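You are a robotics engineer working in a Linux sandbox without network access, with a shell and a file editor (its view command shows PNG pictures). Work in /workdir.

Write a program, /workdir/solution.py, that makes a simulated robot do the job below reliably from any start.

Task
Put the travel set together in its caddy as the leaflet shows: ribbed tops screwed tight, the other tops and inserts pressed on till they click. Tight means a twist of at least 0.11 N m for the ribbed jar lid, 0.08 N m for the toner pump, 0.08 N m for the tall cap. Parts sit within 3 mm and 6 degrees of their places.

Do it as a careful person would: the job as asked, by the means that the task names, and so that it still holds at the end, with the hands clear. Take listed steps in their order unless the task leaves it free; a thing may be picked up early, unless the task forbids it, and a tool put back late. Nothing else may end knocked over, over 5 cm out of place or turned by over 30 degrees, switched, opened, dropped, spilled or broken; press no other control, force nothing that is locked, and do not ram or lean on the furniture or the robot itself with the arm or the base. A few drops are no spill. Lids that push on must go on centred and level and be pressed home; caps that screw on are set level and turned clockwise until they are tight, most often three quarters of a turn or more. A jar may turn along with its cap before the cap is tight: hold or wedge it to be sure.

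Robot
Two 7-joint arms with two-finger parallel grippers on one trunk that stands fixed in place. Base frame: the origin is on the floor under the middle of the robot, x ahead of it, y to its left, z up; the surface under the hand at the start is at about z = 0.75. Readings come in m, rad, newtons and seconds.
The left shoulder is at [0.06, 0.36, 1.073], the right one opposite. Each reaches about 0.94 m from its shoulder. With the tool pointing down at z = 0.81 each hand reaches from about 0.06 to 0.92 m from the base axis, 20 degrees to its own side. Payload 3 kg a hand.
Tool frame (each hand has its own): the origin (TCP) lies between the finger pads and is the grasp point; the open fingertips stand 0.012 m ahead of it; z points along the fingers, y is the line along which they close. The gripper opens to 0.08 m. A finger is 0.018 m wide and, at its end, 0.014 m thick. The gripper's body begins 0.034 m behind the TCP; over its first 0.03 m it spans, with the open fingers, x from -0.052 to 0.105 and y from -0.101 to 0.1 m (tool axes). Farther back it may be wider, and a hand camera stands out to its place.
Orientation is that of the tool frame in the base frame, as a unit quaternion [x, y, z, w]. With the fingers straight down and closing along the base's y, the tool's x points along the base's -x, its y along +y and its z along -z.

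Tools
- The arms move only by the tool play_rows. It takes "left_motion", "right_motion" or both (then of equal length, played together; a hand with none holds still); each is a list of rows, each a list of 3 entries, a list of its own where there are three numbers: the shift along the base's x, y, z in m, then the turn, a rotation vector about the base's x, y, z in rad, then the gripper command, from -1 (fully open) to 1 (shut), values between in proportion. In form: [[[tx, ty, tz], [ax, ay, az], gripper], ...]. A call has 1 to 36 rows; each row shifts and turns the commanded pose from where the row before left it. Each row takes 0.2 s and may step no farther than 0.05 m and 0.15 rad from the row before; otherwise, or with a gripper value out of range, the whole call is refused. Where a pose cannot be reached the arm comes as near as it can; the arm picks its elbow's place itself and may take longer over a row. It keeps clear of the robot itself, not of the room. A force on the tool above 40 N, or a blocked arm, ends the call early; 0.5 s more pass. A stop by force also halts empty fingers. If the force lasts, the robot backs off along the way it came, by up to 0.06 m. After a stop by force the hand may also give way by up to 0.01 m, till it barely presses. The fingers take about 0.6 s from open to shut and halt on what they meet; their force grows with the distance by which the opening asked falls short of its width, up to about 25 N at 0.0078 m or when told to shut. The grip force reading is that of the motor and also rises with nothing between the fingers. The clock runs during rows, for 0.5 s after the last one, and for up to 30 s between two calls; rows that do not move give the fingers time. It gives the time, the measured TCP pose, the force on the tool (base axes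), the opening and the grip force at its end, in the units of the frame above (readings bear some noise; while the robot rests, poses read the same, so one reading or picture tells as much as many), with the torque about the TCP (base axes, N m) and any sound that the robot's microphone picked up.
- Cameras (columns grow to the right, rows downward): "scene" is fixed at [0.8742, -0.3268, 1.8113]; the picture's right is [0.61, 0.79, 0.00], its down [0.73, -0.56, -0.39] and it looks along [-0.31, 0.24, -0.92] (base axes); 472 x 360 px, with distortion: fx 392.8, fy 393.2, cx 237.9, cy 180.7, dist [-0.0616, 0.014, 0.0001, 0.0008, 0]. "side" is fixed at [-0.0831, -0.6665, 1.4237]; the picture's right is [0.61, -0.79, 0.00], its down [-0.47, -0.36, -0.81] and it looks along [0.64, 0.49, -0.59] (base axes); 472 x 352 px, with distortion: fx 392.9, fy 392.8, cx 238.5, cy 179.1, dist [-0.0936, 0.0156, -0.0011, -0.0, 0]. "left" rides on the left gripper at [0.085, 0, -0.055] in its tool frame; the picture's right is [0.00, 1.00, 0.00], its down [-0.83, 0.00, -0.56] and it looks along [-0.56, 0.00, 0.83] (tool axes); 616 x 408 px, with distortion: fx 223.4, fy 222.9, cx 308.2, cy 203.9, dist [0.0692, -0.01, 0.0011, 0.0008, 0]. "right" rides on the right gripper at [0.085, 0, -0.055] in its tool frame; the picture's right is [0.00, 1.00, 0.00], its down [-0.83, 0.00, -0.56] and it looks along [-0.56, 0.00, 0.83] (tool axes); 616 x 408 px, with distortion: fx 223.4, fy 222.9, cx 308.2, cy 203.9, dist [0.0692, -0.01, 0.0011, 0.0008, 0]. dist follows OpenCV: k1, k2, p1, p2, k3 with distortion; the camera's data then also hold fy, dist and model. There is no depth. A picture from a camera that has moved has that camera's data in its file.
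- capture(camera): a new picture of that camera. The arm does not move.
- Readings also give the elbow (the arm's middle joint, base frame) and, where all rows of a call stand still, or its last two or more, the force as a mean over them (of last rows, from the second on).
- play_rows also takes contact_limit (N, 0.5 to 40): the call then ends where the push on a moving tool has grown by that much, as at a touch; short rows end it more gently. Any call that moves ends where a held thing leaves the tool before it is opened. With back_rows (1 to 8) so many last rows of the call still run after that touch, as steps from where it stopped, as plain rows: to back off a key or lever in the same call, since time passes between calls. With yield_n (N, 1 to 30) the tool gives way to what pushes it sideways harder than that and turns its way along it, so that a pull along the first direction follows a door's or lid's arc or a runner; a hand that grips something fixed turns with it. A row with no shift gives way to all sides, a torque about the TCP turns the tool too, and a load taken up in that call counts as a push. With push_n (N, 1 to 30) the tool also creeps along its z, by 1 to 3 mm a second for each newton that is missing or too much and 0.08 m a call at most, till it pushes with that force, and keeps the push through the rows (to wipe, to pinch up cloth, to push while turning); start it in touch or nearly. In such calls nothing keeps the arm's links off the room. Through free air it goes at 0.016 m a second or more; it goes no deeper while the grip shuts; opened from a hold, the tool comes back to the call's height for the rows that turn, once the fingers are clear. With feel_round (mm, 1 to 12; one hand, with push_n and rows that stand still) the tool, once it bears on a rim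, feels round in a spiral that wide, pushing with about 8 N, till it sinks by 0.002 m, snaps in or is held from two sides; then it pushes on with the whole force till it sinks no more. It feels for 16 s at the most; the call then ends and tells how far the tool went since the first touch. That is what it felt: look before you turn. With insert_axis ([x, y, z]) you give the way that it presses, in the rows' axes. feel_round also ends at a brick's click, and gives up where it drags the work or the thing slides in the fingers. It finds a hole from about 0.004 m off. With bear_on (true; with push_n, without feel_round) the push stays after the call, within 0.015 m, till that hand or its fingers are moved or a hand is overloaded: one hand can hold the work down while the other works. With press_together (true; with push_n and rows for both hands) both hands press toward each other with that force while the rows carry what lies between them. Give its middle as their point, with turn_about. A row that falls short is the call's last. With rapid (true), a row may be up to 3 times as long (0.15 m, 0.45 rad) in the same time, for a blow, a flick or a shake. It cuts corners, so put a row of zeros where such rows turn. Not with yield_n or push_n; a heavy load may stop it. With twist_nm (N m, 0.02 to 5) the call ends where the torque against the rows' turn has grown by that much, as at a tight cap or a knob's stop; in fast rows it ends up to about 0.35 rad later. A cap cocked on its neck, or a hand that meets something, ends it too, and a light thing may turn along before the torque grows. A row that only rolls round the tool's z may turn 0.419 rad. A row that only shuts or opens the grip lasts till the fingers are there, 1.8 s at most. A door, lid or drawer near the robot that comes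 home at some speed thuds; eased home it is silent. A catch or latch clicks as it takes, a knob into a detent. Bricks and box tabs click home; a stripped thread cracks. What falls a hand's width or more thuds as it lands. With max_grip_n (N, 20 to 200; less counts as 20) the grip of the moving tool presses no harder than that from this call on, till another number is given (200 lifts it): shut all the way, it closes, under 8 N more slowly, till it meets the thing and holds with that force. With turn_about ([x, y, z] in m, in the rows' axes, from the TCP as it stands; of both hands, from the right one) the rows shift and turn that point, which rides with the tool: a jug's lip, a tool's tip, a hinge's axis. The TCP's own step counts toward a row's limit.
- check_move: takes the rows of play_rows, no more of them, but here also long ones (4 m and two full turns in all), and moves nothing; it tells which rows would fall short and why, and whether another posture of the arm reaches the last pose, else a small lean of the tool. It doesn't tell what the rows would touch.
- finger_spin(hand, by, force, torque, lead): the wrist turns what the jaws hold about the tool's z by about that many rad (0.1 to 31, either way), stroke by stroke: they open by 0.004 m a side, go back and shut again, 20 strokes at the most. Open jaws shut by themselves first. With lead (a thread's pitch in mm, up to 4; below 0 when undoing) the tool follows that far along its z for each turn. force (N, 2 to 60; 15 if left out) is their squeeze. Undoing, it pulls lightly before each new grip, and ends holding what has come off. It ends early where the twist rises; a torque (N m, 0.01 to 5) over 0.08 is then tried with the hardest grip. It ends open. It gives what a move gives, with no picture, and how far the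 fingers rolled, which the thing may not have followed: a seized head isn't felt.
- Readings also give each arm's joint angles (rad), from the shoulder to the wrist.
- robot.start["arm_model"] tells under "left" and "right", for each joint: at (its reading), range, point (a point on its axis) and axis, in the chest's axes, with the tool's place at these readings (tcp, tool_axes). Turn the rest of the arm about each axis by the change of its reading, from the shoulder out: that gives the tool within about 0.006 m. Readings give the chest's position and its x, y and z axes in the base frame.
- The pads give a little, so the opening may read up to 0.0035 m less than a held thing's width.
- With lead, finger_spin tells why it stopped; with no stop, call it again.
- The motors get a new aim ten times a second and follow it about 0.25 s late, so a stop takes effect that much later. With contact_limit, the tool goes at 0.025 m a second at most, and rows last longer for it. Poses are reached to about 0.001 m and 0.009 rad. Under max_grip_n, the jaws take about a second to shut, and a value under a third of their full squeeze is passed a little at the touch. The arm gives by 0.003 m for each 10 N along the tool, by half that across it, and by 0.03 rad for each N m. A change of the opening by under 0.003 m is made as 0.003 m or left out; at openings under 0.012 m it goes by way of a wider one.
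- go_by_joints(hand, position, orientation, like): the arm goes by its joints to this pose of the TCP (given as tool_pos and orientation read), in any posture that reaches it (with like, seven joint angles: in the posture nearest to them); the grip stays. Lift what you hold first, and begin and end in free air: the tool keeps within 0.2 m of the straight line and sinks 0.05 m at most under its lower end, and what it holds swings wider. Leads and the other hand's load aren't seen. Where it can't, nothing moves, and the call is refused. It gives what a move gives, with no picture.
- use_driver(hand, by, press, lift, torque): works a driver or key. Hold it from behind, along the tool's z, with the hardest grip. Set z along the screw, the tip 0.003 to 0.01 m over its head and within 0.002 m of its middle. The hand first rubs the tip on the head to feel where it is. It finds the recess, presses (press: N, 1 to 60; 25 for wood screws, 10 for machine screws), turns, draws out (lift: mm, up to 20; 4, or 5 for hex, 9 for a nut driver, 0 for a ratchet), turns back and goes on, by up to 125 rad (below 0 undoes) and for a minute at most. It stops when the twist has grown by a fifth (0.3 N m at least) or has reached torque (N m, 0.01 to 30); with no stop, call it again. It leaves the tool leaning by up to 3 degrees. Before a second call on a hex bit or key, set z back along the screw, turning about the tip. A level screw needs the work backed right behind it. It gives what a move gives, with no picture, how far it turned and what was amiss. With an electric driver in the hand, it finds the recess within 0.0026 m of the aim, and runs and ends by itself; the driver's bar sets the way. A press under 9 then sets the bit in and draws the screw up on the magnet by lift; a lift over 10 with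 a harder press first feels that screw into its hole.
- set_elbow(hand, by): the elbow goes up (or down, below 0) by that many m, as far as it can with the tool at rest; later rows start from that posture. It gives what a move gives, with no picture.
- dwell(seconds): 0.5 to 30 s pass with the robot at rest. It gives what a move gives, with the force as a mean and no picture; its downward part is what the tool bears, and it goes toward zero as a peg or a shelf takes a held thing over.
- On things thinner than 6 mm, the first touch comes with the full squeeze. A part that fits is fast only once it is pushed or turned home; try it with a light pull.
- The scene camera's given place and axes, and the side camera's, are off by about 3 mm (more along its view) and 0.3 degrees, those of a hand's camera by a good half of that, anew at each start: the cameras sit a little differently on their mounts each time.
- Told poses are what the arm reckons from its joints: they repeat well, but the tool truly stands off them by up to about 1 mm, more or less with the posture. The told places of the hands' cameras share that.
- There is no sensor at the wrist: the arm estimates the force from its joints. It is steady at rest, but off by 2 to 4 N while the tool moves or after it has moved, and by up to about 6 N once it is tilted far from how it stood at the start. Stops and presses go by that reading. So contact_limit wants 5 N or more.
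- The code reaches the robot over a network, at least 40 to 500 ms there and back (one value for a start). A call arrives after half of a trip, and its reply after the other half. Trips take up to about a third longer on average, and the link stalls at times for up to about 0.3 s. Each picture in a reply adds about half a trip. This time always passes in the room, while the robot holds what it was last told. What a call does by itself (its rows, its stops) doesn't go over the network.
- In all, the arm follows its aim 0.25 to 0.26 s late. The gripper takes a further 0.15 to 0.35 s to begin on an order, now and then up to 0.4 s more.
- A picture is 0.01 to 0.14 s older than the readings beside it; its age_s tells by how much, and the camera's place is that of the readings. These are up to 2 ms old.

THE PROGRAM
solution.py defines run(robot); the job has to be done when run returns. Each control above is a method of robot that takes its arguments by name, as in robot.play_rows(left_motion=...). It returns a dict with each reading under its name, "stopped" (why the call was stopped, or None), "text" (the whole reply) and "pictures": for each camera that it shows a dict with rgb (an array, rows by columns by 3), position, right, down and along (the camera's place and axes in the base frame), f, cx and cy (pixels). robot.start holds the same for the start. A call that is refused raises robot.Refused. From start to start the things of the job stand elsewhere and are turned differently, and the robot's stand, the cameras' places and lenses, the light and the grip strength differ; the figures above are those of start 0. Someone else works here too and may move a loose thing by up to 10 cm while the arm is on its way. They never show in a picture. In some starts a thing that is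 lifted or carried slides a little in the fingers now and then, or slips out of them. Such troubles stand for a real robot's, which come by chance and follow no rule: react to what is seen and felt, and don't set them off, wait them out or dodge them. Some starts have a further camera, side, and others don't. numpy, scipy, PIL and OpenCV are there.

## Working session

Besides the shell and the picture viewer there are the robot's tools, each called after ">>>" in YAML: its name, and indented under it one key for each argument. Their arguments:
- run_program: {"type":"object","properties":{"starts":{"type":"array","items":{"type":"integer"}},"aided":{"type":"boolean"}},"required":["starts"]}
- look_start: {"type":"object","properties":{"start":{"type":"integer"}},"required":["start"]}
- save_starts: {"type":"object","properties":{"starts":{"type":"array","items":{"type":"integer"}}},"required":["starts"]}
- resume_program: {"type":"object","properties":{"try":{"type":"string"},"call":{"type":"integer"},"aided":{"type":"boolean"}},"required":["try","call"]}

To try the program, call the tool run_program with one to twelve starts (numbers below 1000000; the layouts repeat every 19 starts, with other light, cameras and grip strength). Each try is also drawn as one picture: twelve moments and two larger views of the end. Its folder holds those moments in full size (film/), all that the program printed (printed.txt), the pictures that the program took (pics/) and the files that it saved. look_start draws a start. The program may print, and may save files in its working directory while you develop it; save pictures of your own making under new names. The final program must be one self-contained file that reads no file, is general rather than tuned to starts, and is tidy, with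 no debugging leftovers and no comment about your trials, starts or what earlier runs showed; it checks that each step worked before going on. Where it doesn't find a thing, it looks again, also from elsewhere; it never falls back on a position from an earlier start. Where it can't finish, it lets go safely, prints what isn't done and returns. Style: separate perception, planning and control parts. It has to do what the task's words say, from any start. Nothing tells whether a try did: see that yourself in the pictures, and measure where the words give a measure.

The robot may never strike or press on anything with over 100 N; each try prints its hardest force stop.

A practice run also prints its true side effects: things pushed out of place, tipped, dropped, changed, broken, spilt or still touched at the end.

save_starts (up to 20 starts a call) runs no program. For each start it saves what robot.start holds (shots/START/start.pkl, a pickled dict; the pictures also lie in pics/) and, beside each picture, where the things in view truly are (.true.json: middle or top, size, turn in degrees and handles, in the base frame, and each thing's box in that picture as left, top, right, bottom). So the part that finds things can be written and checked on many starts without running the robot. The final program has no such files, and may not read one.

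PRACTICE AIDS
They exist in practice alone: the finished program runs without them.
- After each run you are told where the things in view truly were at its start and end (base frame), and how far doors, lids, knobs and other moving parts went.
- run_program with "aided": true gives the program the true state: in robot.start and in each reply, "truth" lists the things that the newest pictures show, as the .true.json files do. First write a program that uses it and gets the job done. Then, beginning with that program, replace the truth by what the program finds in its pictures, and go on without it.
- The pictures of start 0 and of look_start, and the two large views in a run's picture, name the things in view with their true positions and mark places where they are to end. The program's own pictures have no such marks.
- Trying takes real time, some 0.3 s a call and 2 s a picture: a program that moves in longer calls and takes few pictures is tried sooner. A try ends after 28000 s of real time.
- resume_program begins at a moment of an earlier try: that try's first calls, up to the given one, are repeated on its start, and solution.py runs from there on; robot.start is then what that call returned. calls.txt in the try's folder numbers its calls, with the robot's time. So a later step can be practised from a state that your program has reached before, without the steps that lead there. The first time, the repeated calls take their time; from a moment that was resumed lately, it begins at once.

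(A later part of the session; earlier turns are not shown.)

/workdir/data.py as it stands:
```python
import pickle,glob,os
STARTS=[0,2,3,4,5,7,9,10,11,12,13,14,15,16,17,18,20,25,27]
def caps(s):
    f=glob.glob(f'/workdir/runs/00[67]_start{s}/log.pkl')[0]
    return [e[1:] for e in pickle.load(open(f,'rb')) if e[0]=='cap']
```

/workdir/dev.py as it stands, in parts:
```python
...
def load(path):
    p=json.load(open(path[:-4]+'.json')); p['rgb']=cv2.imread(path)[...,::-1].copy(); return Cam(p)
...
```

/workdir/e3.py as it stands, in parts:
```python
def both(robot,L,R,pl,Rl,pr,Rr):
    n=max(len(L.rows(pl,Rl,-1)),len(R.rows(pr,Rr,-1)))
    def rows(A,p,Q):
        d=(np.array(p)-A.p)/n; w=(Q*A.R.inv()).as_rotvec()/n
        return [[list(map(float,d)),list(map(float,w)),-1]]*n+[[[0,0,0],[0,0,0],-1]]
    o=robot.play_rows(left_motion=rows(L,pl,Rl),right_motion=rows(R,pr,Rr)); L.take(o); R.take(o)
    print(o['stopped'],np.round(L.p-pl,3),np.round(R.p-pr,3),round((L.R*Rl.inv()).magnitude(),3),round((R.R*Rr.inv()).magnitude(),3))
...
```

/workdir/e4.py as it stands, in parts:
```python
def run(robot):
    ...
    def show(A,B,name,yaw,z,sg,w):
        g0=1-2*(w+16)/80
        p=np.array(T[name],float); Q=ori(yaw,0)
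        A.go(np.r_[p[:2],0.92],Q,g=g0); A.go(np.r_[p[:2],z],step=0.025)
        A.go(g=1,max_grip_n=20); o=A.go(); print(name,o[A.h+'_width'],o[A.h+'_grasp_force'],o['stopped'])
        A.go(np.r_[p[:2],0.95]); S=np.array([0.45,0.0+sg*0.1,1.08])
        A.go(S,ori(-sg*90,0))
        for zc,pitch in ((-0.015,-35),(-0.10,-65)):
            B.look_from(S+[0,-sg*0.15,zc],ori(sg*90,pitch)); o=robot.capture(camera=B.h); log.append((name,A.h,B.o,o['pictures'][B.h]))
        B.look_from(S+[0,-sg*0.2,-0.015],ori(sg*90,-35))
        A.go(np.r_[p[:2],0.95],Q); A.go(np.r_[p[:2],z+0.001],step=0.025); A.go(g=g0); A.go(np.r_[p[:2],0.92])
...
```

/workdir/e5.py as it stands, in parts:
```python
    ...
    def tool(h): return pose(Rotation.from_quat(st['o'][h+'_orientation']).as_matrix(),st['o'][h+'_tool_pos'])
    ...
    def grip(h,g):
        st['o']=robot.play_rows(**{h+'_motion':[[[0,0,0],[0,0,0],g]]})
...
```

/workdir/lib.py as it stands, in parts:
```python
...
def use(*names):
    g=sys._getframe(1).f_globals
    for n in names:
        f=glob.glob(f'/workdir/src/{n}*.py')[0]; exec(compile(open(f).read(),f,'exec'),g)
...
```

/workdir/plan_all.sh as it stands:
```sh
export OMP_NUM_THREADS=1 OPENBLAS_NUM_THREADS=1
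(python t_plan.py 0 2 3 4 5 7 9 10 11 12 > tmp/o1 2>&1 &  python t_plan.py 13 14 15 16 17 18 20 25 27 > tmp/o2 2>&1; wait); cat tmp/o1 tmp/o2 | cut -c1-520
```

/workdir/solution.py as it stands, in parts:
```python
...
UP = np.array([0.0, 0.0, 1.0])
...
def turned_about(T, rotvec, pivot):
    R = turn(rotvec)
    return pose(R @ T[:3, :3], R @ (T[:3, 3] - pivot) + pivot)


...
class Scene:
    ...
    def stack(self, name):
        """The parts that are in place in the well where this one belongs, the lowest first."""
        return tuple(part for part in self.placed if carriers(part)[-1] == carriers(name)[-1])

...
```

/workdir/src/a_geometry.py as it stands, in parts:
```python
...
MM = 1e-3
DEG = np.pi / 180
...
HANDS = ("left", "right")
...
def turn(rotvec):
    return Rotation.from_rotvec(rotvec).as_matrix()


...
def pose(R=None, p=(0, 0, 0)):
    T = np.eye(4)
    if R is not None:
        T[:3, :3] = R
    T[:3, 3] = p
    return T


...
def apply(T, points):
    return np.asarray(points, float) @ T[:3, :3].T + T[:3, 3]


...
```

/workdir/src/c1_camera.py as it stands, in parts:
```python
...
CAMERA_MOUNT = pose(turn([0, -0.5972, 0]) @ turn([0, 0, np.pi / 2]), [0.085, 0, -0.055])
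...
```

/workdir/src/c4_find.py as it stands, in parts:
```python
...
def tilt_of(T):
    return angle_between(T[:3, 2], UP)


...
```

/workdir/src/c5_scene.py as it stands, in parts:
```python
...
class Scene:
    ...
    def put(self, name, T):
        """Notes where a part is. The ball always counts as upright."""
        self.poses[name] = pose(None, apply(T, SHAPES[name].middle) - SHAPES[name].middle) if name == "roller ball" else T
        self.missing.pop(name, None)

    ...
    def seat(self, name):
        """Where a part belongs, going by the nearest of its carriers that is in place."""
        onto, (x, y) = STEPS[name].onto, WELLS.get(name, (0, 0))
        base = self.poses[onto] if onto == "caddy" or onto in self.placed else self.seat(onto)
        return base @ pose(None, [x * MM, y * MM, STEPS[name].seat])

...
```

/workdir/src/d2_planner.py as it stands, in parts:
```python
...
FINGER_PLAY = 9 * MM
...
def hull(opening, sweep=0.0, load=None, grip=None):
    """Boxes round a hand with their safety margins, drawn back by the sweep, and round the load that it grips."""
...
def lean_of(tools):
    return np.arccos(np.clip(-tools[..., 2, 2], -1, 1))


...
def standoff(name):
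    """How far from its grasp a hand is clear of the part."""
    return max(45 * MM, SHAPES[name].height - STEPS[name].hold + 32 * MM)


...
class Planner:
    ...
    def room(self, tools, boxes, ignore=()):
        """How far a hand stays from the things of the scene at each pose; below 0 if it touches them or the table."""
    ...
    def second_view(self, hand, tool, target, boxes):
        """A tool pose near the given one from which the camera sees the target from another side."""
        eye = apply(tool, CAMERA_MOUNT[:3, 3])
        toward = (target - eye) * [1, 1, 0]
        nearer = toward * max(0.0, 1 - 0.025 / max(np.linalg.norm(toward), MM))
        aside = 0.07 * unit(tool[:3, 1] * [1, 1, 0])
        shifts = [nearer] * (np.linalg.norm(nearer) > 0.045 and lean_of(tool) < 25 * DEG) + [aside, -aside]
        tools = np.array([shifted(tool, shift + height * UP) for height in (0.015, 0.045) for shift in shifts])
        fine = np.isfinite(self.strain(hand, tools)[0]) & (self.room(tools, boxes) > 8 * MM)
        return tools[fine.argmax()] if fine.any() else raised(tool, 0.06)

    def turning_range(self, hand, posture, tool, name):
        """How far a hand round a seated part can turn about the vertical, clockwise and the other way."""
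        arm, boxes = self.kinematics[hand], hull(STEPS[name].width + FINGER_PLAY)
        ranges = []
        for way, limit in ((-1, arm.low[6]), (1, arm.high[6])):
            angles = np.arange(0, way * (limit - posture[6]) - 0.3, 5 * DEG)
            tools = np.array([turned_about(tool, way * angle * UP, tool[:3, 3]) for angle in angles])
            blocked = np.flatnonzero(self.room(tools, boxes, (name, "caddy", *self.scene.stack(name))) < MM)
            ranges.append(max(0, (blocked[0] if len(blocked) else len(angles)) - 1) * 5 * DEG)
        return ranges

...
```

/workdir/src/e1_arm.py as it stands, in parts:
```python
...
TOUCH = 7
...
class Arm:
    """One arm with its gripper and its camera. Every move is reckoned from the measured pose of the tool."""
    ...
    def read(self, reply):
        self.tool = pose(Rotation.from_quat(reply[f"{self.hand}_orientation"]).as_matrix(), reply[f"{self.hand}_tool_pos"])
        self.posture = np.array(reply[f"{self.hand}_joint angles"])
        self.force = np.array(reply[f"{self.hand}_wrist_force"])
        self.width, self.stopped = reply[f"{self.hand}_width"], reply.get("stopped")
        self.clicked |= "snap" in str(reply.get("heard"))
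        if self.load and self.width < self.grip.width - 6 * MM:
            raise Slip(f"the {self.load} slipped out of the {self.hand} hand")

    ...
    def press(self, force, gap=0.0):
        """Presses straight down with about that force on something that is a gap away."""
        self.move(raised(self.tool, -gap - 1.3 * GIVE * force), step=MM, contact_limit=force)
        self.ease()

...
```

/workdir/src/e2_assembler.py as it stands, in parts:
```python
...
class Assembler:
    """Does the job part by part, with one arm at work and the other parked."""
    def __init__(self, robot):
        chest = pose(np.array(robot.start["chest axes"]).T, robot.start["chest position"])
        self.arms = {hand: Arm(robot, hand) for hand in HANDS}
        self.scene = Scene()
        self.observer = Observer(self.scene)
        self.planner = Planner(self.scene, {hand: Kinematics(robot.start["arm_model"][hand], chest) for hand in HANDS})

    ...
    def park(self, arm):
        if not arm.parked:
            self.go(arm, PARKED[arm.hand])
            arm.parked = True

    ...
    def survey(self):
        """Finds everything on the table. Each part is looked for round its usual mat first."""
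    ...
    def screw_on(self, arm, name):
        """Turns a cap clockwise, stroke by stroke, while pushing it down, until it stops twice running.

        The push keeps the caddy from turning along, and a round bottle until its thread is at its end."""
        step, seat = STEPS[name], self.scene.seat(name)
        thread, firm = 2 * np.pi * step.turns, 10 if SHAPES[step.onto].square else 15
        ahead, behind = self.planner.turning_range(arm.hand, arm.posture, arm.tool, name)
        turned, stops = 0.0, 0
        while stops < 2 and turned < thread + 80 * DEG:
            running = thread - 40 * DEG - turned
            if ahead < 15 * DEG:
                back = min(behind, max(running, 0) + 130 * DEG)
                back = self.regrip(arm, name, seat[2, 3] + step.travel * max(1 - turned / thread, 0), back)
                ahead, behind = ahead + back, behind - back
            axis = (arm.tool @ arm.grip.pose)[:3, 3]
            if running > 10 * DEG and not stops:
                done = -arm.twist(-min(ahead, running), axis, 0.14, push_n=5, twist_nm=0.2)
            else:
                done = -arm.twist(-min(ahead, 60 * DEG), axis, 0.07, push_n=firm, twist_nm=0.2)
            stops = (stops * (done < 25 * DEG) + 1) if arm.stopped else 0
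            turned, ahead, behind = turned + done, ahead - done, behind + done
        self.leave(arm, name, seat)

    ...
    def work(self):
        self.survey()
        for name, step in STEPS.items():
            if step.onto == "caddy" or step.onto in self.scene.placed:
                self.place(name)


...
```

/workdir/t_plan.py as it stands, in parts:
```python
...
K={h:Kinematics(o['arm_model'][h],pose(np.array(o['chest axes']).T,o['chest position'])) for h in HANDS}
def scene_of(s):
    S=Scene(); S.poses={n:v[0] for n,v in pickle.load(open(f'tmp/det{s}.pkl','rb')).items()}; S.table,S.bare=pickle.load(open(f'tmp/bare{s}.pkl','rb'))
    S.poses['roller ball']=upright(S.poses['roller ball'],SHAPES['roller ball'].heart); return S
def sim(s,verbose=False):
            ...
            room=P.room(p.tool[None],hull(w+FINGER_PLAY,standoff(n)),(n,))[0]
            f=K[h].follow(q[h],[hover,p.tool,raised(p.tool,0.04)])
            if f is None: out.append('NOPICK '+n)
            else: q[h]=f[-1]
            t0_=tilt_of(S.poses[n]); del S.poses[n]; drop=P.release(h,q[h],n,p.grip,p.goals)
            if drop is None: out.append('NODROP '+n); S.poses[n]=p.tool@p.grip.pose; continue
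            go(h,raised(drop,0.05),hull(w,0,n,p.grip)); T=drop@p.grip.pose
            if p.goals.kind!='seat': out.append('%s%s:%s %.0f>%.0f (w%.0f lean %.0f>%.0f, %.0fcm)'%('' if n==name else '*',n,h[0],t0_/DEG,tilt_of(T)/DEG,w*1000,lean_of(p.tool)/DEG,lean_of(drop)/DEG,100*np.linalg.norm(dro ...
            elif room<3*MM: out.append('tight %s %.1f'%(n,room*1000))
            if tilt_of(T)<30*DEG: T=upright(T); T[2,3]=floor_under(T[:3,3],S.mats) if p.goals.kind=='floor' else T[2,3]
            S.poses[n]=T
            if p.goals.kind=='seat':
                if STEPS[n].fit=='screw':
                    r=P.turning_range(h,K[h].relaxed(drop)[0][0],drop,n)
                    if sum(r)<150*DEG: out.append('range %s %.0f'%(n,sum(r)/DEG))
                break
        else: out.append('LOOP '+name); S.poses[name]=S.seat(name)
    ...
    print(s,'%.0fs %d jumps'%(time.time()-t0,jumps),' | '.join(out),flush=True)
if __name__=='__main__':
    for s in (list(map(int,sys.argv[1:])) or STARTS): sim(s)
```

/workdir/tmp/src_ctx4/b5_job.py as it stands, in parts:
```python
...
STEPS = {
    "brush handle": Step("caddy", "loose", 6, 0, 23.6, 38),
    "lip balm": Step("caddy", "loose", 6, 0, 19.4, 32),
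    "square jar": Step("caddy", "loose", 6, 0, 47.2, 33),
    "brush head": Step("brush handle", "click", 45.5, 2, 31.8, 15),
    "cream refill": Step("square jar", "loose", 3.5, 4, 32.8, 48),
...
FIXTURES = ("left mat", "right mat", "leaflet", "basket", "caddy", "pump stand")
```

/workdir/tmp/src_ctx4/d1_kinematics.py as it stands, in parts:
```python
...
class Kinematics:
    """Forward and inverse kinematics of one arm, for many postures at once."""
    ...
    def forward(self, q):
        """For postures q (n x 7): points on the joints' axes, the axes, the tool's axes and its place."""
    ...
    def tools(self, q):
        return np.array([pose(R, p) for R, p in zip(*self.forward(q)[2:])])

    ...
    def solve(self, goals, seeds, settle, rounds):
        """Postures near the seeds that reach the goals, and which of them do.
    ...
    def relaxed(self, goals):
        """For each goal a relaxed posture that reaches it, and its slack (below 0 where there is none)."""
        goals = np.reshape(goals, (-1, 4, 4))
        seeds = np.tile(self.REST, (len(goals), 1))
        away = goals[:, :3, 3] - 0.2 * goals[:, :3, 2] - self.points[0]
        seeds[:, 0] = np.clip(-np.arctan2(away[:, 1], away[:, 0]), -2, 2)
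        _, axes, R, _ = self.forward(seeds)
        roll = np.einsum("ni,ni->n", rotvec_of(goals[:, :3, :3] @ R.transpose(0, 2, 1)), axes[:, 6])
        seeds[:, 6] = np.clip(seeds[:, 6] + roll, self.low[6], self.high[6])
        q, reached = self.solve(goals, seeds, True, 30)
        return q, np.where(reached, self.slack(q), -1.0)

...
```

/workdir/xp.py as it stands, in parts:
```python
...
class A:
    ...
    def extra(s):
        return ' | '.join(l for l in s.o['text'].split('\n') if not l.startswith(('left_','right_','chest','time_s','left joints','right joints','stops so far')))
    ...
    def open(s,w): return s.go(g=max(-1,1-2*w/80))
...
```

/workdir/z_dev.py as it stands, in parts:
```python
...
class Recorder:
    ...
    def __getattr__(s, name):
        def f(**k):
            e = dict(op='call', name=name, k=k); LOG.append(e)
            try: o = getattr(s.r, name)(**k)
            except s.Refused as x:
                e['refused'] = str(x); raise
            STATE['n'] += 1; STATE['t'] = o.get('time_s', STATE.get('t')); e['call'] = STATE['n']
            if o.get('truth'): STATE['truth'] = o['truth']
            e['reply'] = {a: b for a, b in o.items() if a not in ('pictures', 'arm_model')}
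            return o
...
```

```bash
cd /workdir; python - <<'E'
p='src/d2_planner.py'; s=open(p).read()
s=s.replace('''        shifts = [nearer] * (np.linalg.norm(nearer) > 0.045 and lean_of(tool) < 25 * DEG) + [aside, -aside]
''','''        shifts = [nearer, aside, -aside] if np.linalg.norm(nearer) > 0.045 and lean_of(tool) < 25 * DEG else [aside, -aside]
''')
open(p,'w').write(s)
E
cat > t_mock.py <<'E'
"""Control flow and routes against a kinematic mock of the robot; perception is replaced by the stored survey."""
from lib import *
use('a_','b1','b2','b3','b4','b5','c1','c2','c3','c4','c5','c6','d1','d2','e1','e2')
import types
class Refused(Exception): pass
class Fake:
    Refused=Refused
    def __init__(s,start):
        s.start=start; s.K={h:Kinematics(start['arm_model'][h],pose(np.array(start['chest axes']).T,start['chest position'])) for h in HANDS}
        s.q={h:np.array(start[h+'_joint angles']) for h in HANDS}; s.w={h:0.08 for h in HANDS}; s.held={h:0 for h in HANDS}; s.t=0; s.pics=0; s.jumps=0; s.turned=0; s.bad=[]
        s.start={**start,**s.reply()}
    def reply(s,**k):
        o=dict(stopped=None,time_s=s.t)
        for h in HANDS:
            T=s.K[h].tools(s.q[h])[0]; o.update({h+'_tool_pos':T[:3,3],h+'_orientation':Rotation.from_matrix(T[:3,:3]).as_quat(),h+'_joint angles':s.q[h],h+'_wrist_force':[0,0,0],h+'_width':s.w[h],h+'_torque':[0,0,0],h+'_grasp_force':25})
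        return {**o,**k}
    def play_rows(s,**k):
        h='left' if 'left_motion' in k else 'right'; rows=k[h+'_motion']; assert 1<=len(rows)<=36; T=s.K[h].tools(s.q[h])[0]; extra={}; s.t+=0.8
        for d,w,g in rows:
            assert np.linalg.norm(d)<=0.05 and np.linalg.norm(w)<=0.15 and -1<=g<=1,(d,w,g)
            T=pose(turn(w)@T[:3,:3],T[:3,3]+d); (q,),(ok,)=s.K[h].solve(T,s.q[h],False,8); s.q[h]=q; s.t+=max(0.2,np.linalg.norm(d)/0.025*('contact_limit' in k))
            if not ok: s.bad.append('unreach %s'%T[:3,3].round(2))
            if g<1: s.held[h]=0
            s.w[h]=max(0.04*(1-g),s.held[h])
            if 'twist_nm' in k:
                s.turned-=w[2]
                if s.turned>2*np.pi*STEPS[s.job.arms[h].load].turns: extra['stopped']='twist'; break
        if k.get('contact_limit',0)>10: extra['heard']='snap'; s.turned=0
        if k.get('contact_limit',0)==TOUCH: s.turned=0
        return s.reply(**extra)
    def go_by_joints(s,hand,position,orientation,like):
        (q,),(ok,)=s.K[hand].solve(pose(Rotation.from_quat(orientation).as_matrix(),position),np.array(like),False,20)
        if not ok: raise Refused()
        s.t+=0.8+2*np.abs(q-s.q[hand]).max(); s.q[hand]=q; s.jumps+=1; return s.reply()
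def sim(s,D=None,quiet=False):
    D=D or {n:v[0] for n,v in pickle.load(open(f'tmp/det{s}.pkl','rb')).items()}; R=Fake(pickle.load(open(f'shots/{s%19}/start.pkl','rb'))); J=R.job=Assembler(R); S=J.scene; out=[]; t0=time.time()
    def look(a): R.pics+=1; R.t+=0.5; return types.SimpleNamespace(eye=apply(a.tool,CAMERA_MOUNT[:3,3]))
    hold=Arm.hold
    def held(a,name,grip): R.held[a.hand]=grip.width; return hold(a,name,grip)
    for a in J.arms.values(): a.look=types.MethodType(look,a); a.calibrate=lambda v:None; a.hold=types.MethodType(held,a)
    def fixtures(v): S.poses.update({n:D[n] for n in FIXTURES}); S.table,S.bare=pickle.load(open(f'tmp/bare{s}.pkl','rb')); return True
    def parts(names,views,c,r):
        if len(views)<6: out.append('%d views'%len(views))
        for n in names: S.put(n,D[n])
    O=J.observer; O.find_fixtures=fixtures; O.find_parts=parts; O.confirm=O.follow_socket=lambda *a:True; O.check_neighbours=lambda *a:None; O.grip_seen=lambda n,held,v:held; O.seen_seated=lambda n,v:S.seat(n)
    carry=J.carry_out
    def carry_out(p):
        a=tilt_of(S.poses[p.name]); start=S.poses[p.name][:3,3]; room=J.planner.room(p.tool[None],hull(p.grip.width+FINGER_PLAY,standoff(p.name)),(p.name,))[0]; t=R.t; carry(p)
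        if p.goals.kind!='seat': out.append('%s:%s %.0f>%.0f%s w%.0f %.0fcm'%(p.name,p.hand[0],a/DEG,tilt_of(S.poses[p.name])/DEG,p.goals.kind[0],p.grip.width*1000,100*np.linalg.norm(S.poses[p.name][:3,3]-start)))
        if room<2*MM: out.append('tight %s %.1f'%(p.name,room*1000))
        if R.t-t>90: out.append('slow %s %.0f'%(p.name,R.t-t))
    J.carry_out=carry_out; globals()['print']=lambda *a,**k: out.append(' '.join(map(str,a)).upper())
    try: J.work(); [J.park(a) for a in J.arms.values()]
    except Setback as x: out.append('STOP %s'%x)
    finally: del globals()['print']
    left=[n for n in STEPS if n not in S.placed]
    print(s,'cpu %.0f t %.0f pics %d jumps %d'%(time.time()-t0,R.t,R.pics,R.jumps),'LEFT %s'%left if left else '',R.bad[:1] or '',' | '.join(out),flush=True)
if __name__=='__main__':
    for s in (list(map(int,sys.argv[1:])) or STARTS): sim(s)
E
sed 's/t_plan/t_mock/g' plan_all.sh > mock_all.sh; python t_mock.py 0
```

```text
0 cpu 19 t 803 pics 106 jumps 6  ['unreach [ 0.61 -0.17  0.84]'] balm cap:l 87>0f w20 5cm | toner pump:l 90>0s w27 16cm
```

```bash
cd /workdir; sed -i "s/s.bad.append('unreach %s'%T\[:3,3\].round(2))/s.bad.append('unreach %s %s %s %s'%(h,T[:3,3].round(2),q.round(2),[x for x in k if 'motion' not in x]))/" t_mock.py; python t_mock.py 0; python - <<'E'
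import pickle
o=pickle.load(open('/workdir/shots/0/start.pkl','rb')); print(o['arm_model']['right']['range'])
E
```

```text
0 cpu 18 t 803 pics 106 jumps 6  ['unreach right [ 0.61 -0.17  0.84] [-0.33  0.58  0.67  2.06 -0.57  0.69 -3.65] []'] balm cap:l 87>0f w20 5cm | toner pump:l 90>0s w27 16cm
[[-2.86234, 2.86234], [-1.72788, 1.72788], [-2.86234, 2.86234], [0.10472, 3.03687], [-2.86234, 2.86234], [-0.57596, 3.12414], [-3.64774, 2.07694]]
```

```bash
cd /workdir; cat > t.py <<'E'
import t_mock
from t_mock import *
tw=Arm.twist
def twist(a,angle,*x,**k):
    q=a.posture[6]; r=tw(a,angle,*x,**k); sys.stdout.write('%s %.0f -> %.0f q7 %.2f>%.2f %s\n'%(a.load,angle/DEG,r/DEG,q,a.posture[6],k)); return r
Arm.twist=twist
sim(0)
E
python t.py | cut -c1-150
```

```text
jar lid -145 -> -145 q7 -0.76>1.44 {'push_n': 5, 'twist_nm': 0.2}
None 290 -> 290 q7 1.44>-3.00 {}
jar lid -265 -> -265 q7 -3.00>1.07 {'push_n': 5, 'twist_nm': 0.2}
jar lid -25 -> -25 q7 1.07>1.45 {'push_n': 10, 'twist_nm': 0.2}
None 130 -> 130 q7 1.45>-0.53 {}
jar lid -60 -> -16 q7 -0.53>-0.29 {'push_n': 10, 'twist_nm': 0.2}
jar lid -60 -> -4 q7 -0.29>-0.23 {'push_n': 10, 'twist_nm': 0.2}
toner pump -165 -> -165 q7 -0.45>-3.07 {'push_n': 5, 'twist_nm': 0.2}
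None 290 -> 290 q7 -3.07>1.55 {}
toner pump -290 -> -290 q7 1.55>-3.07 {'push_n': 5, 'twist_nm': 0.2}
None 175 -> 175 q7 -3.07>-0.29 {}
toner pump -45 -> -45 q7 -0.29>-1.00 {'push_n': 5, 'twist_nm': 0.2}
toner pump -60 -> -40 q7 -1.00>-1.64 {'push_n': 10, 'twist_nm': 0.2}
toner pump -60 -> -4 q7 -1.64>-1.70 {'push_n': 10, 'twist_nm': 0.2}
tall cap -120 -> -120 q7 -1.17>0.71 {'push_n': 5, 'twist_nm': 0.2}
None 285 -> 282 q7 0.71>-3.65 {}
tall cap -282 -> -282 q7 -3.65>0.78 {'push_n': 5, 'twist_nm': 0.2}
None 138 -> 138 q7 0.78>-1.39 {}
tall cap -60 -> -52 q7 -1.39>-0.57 {'push_n': 15, 'twist_nm': 0.2}
tall cap -60 -> -4 q7 -0.57>-0.51 {'push_n': 15, 'twist_nm': 0.2}
0 cpu 18 t 803 pics 106 jumps 6  ['unreach right [ 0.61 -0.17  0.84] [-0.33  0.58  0.67  2.06 -0.57  0.69 -3.65] []'] balm cap:l 87>0f w20 5cm | toner
```

```bash
cd /workdir; python - <<'E'
p='src/d1_kinematics.py'; s=open(p).read()
s=s.replace("seeds[:, 0] = np.clip(-np.arctan2(away[:, 1], away[:, 0]), -2, 2)","seeds[:, 0] = np.clip(self.axes[0, 2] * np.arctan2(away[:, 1], away[:, 0]), -2, 2)")
open(p,'w').write(s)
p='src/d2_planner.py'; s=open(p).read()
s=s.replace('''        ranges = []
        for way, limit in ((-1, arm.low[6]), (1, arm.high[6])):
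            angles = np.arange(0, way * (limit - posture[6]) - 0.3, 5 * DEG)
''','''        ranges, sense = [], np.sign(arm.forward(posture)[1][0, 6, 2])
        for way in (-1, 1):
            angles = np.arange(0, max(way * sense * (limit[6] - posture[6]) for limit in (arm.low, arm.high)) - 0.3, 5 * DEG)
''')
s=s.replace('''            tools = np.array([turned_about(tool, way * angle * UP, tool[:3, 3]) for angle in angles])
            blocked = np.flatnonzero(self.room(tools, boxes, (name, "caddy", *self.scene.stack(name))) < MM)
''','''            tools = np.reshape([turned_about(tool, way * angle * UP, tool[:3, 3]) for angle in angles], (-1, 4, 4))
            blocked = np.flatnonzero(self.room(tools, boxes, (name, "caddy", *self.scene.stack(name))) < MM)
''')
open(p,'w').write(s)
import pickle,numpy as np
o=pickle.load(open('/workdir/shots/0/start.pkl','rb'))
for h in ('left','right'): print(np.round(o['arm_model'][h]['axis'],2).tolist())
E
python t_mock.py 0; cat src/*.py z_dev.py > solution.py; (bash mock_all.sh > tmp/mock.txt 2>&1 &)
```

```text
[[0.0, 0.0, -1.0], [0.36, 0.93, 0.0], [0.05, -0.02, -1.0], [0.44, 0.9, 0.0], [-0.79, 0.39, 0.47], [0.44, 0.9, -0.0], [-0.0, 0.0, 1.0]]
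[[0.0, 0.0, 1.0], [0.09, 1.0, 0.0], [-0.38, 0.03, 0.92], [0.09, 1.0, 0.0], [0.9, -0.08, -0.43], [0.09, 1.0, -0.0], [-0.0, -0.0, -1.0]]
0 cpu 18 t 803 pics 106 jumps 5   balm cap:l 87>0f w20 5cm | toner pump:r 90>0s w27 16cm
```

>>> run_program:
  starts: [0]
  aided: true

```text
start 0: the program ran to its end; ended at 1168 s after 507 calls; force stops 0; side effects: none; picture: runs/028_start0/film.png
truly, at the start (base frame, m): travel caddy middle [0.58, -0.167, 0.762], turned -92.0 degrees; square jar middle [0.566, -0.008, 0.776], turned -147.0 degrees; cream refill middle [0.573, 0.151, 0.779], turned 156.0 degrees; toner bottle middle [0.656, -0.01, 0.798], turned 145.0 degrees; lip balm middle [0.586, 0.09, 0.781], turned -67.0 degrees; roller bottle middle [0.461, 0.131, 0.788], turned -28.0 degrees; roller ball middle [0.608, -0.314, 0.766], turned -21.0 degrees; talc shaker middle [0.531, -0.339, 0.789], turned 40.0 degrees; brush handle middle [0.602, -0.412, 0.783], turned 142.0 degrees; ribbed jar lid middle [0.436, 0.009, 0.767], turned -159.0 degrees; toner pump middle [0.505, 0.216, 0.769], turned 147.0 degrees; pump button middle [0.439, 0.189, 0.763], turned 26.0 degrees; narrow cover middle [0.701, 0.3, 0.762], turned -89.0 degrees; balm cap middle [0.549, 0.272, 0.76], turned 1.0 degrees; ball holder middle [0.474, 0.074, 0.766], turned 3.0 degrees; tall cap middle [0.457, -0.315, 0.772], turned -173.0 degrees
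truly, at the end (base frame, m): travel caddy middle [0.578, -0.168, 0.762], turned -94.0 degrees; square jar middle [0.549, -0.097, 0.776], turned -95.0 degrees; cream refill middle [0.549, -0.097, 0.783], turned 116.0 degrees; toner bottle middle [0.617, -0.102, 0.798], turned 170.0 degrees; lip balm middle [0.545, -0.166, 0.781], turned -70.0 degrees; roller bottle middle [0.602, -0.719, 0.782], turned 34.0 degrees; roller ball middle [0.608, -0.314, 0.766], turned -21.0 degrees; talc shaker middle [0.451, -0.752, 0.783], turned 40.0 degrees; brush handle middle [0.602, -0.412, 0.783], turned 142.0 degrees; ribbed jar lid middle [0.549, -0.097, 0.8], turned 101.0 degrees; toner pump middle [0.617, -0.102, 0.815], turned -45.0 degrees; pump button middle [0.439, 0.189, 0.763], turned 26.0 degrees; narrow cover middle [0.701, 0.3, 0.762], turned -89.0 degrees; balm cap middle [0.526, 0.3, 0.761], turned -51.0 degrees; ball holder middle [0.474, 0.074, 0.766], turned 3.0 degrees; tall cap middle [0.457, -0.315, 0.772], turned -173.0 degrees
Setback: the brush handle is not quite where it seemed to be.
Setback: the balm cap is not quite where it seemed to be.
Setback: the balm cap is not quite where it seemed to be.
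Setback: the balm cap is not quite where it seemed to be.
Setback: the fingers did not get hold of the balm cap.
Setback: the balm cap is not quite where it seemed to be.
Setback: the balm cap is not quite where it seemed to be.
Setback: the balm cap is not quite where it seemed to be.
Setback: the balm cap is not quite where it seemed to be.
Setback: the balm cap is not quite where it seemed to be.
Setback: the balm cap is not quite where it seemed to be.
Setback: the talc shaker is not quite where it seemed to be.
Setback: the talc shaker is not quite where it seemed to be.
Setback: the talc shaker is not quite where it seemed to be.
Setback: the talc shaker is not quite where it seemed to be.
Setback: the talc shaker is not quite where it seemed to be.
Setback: the talc shaker is not quite where it seemed to be.
Setback: the talc shaker is not quite where it seemed to be.
Setback: the talc shaker is not quite where it seemed to be.
Setback: the talc shaker is not quite where it seemed to be.
Setback: the talc shaker is not quite where it seemed to be.
Setback: the roller bottle is not quite where it seemed to be.
Setback: the roller bottle is not quite where it seemed to be.
Setback: the roller bottle is not quite where it seemed to be.
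Setback: the toner pump does not go in.
Not done: brush handle, brush head, wide cover, balm cap, talc shaker, roller bottle, sifter, ball holder, toner pump, talc cap, roller ball, pump button, tall cap, narrow cover.
t=1168 calls=507 cpu=183
```

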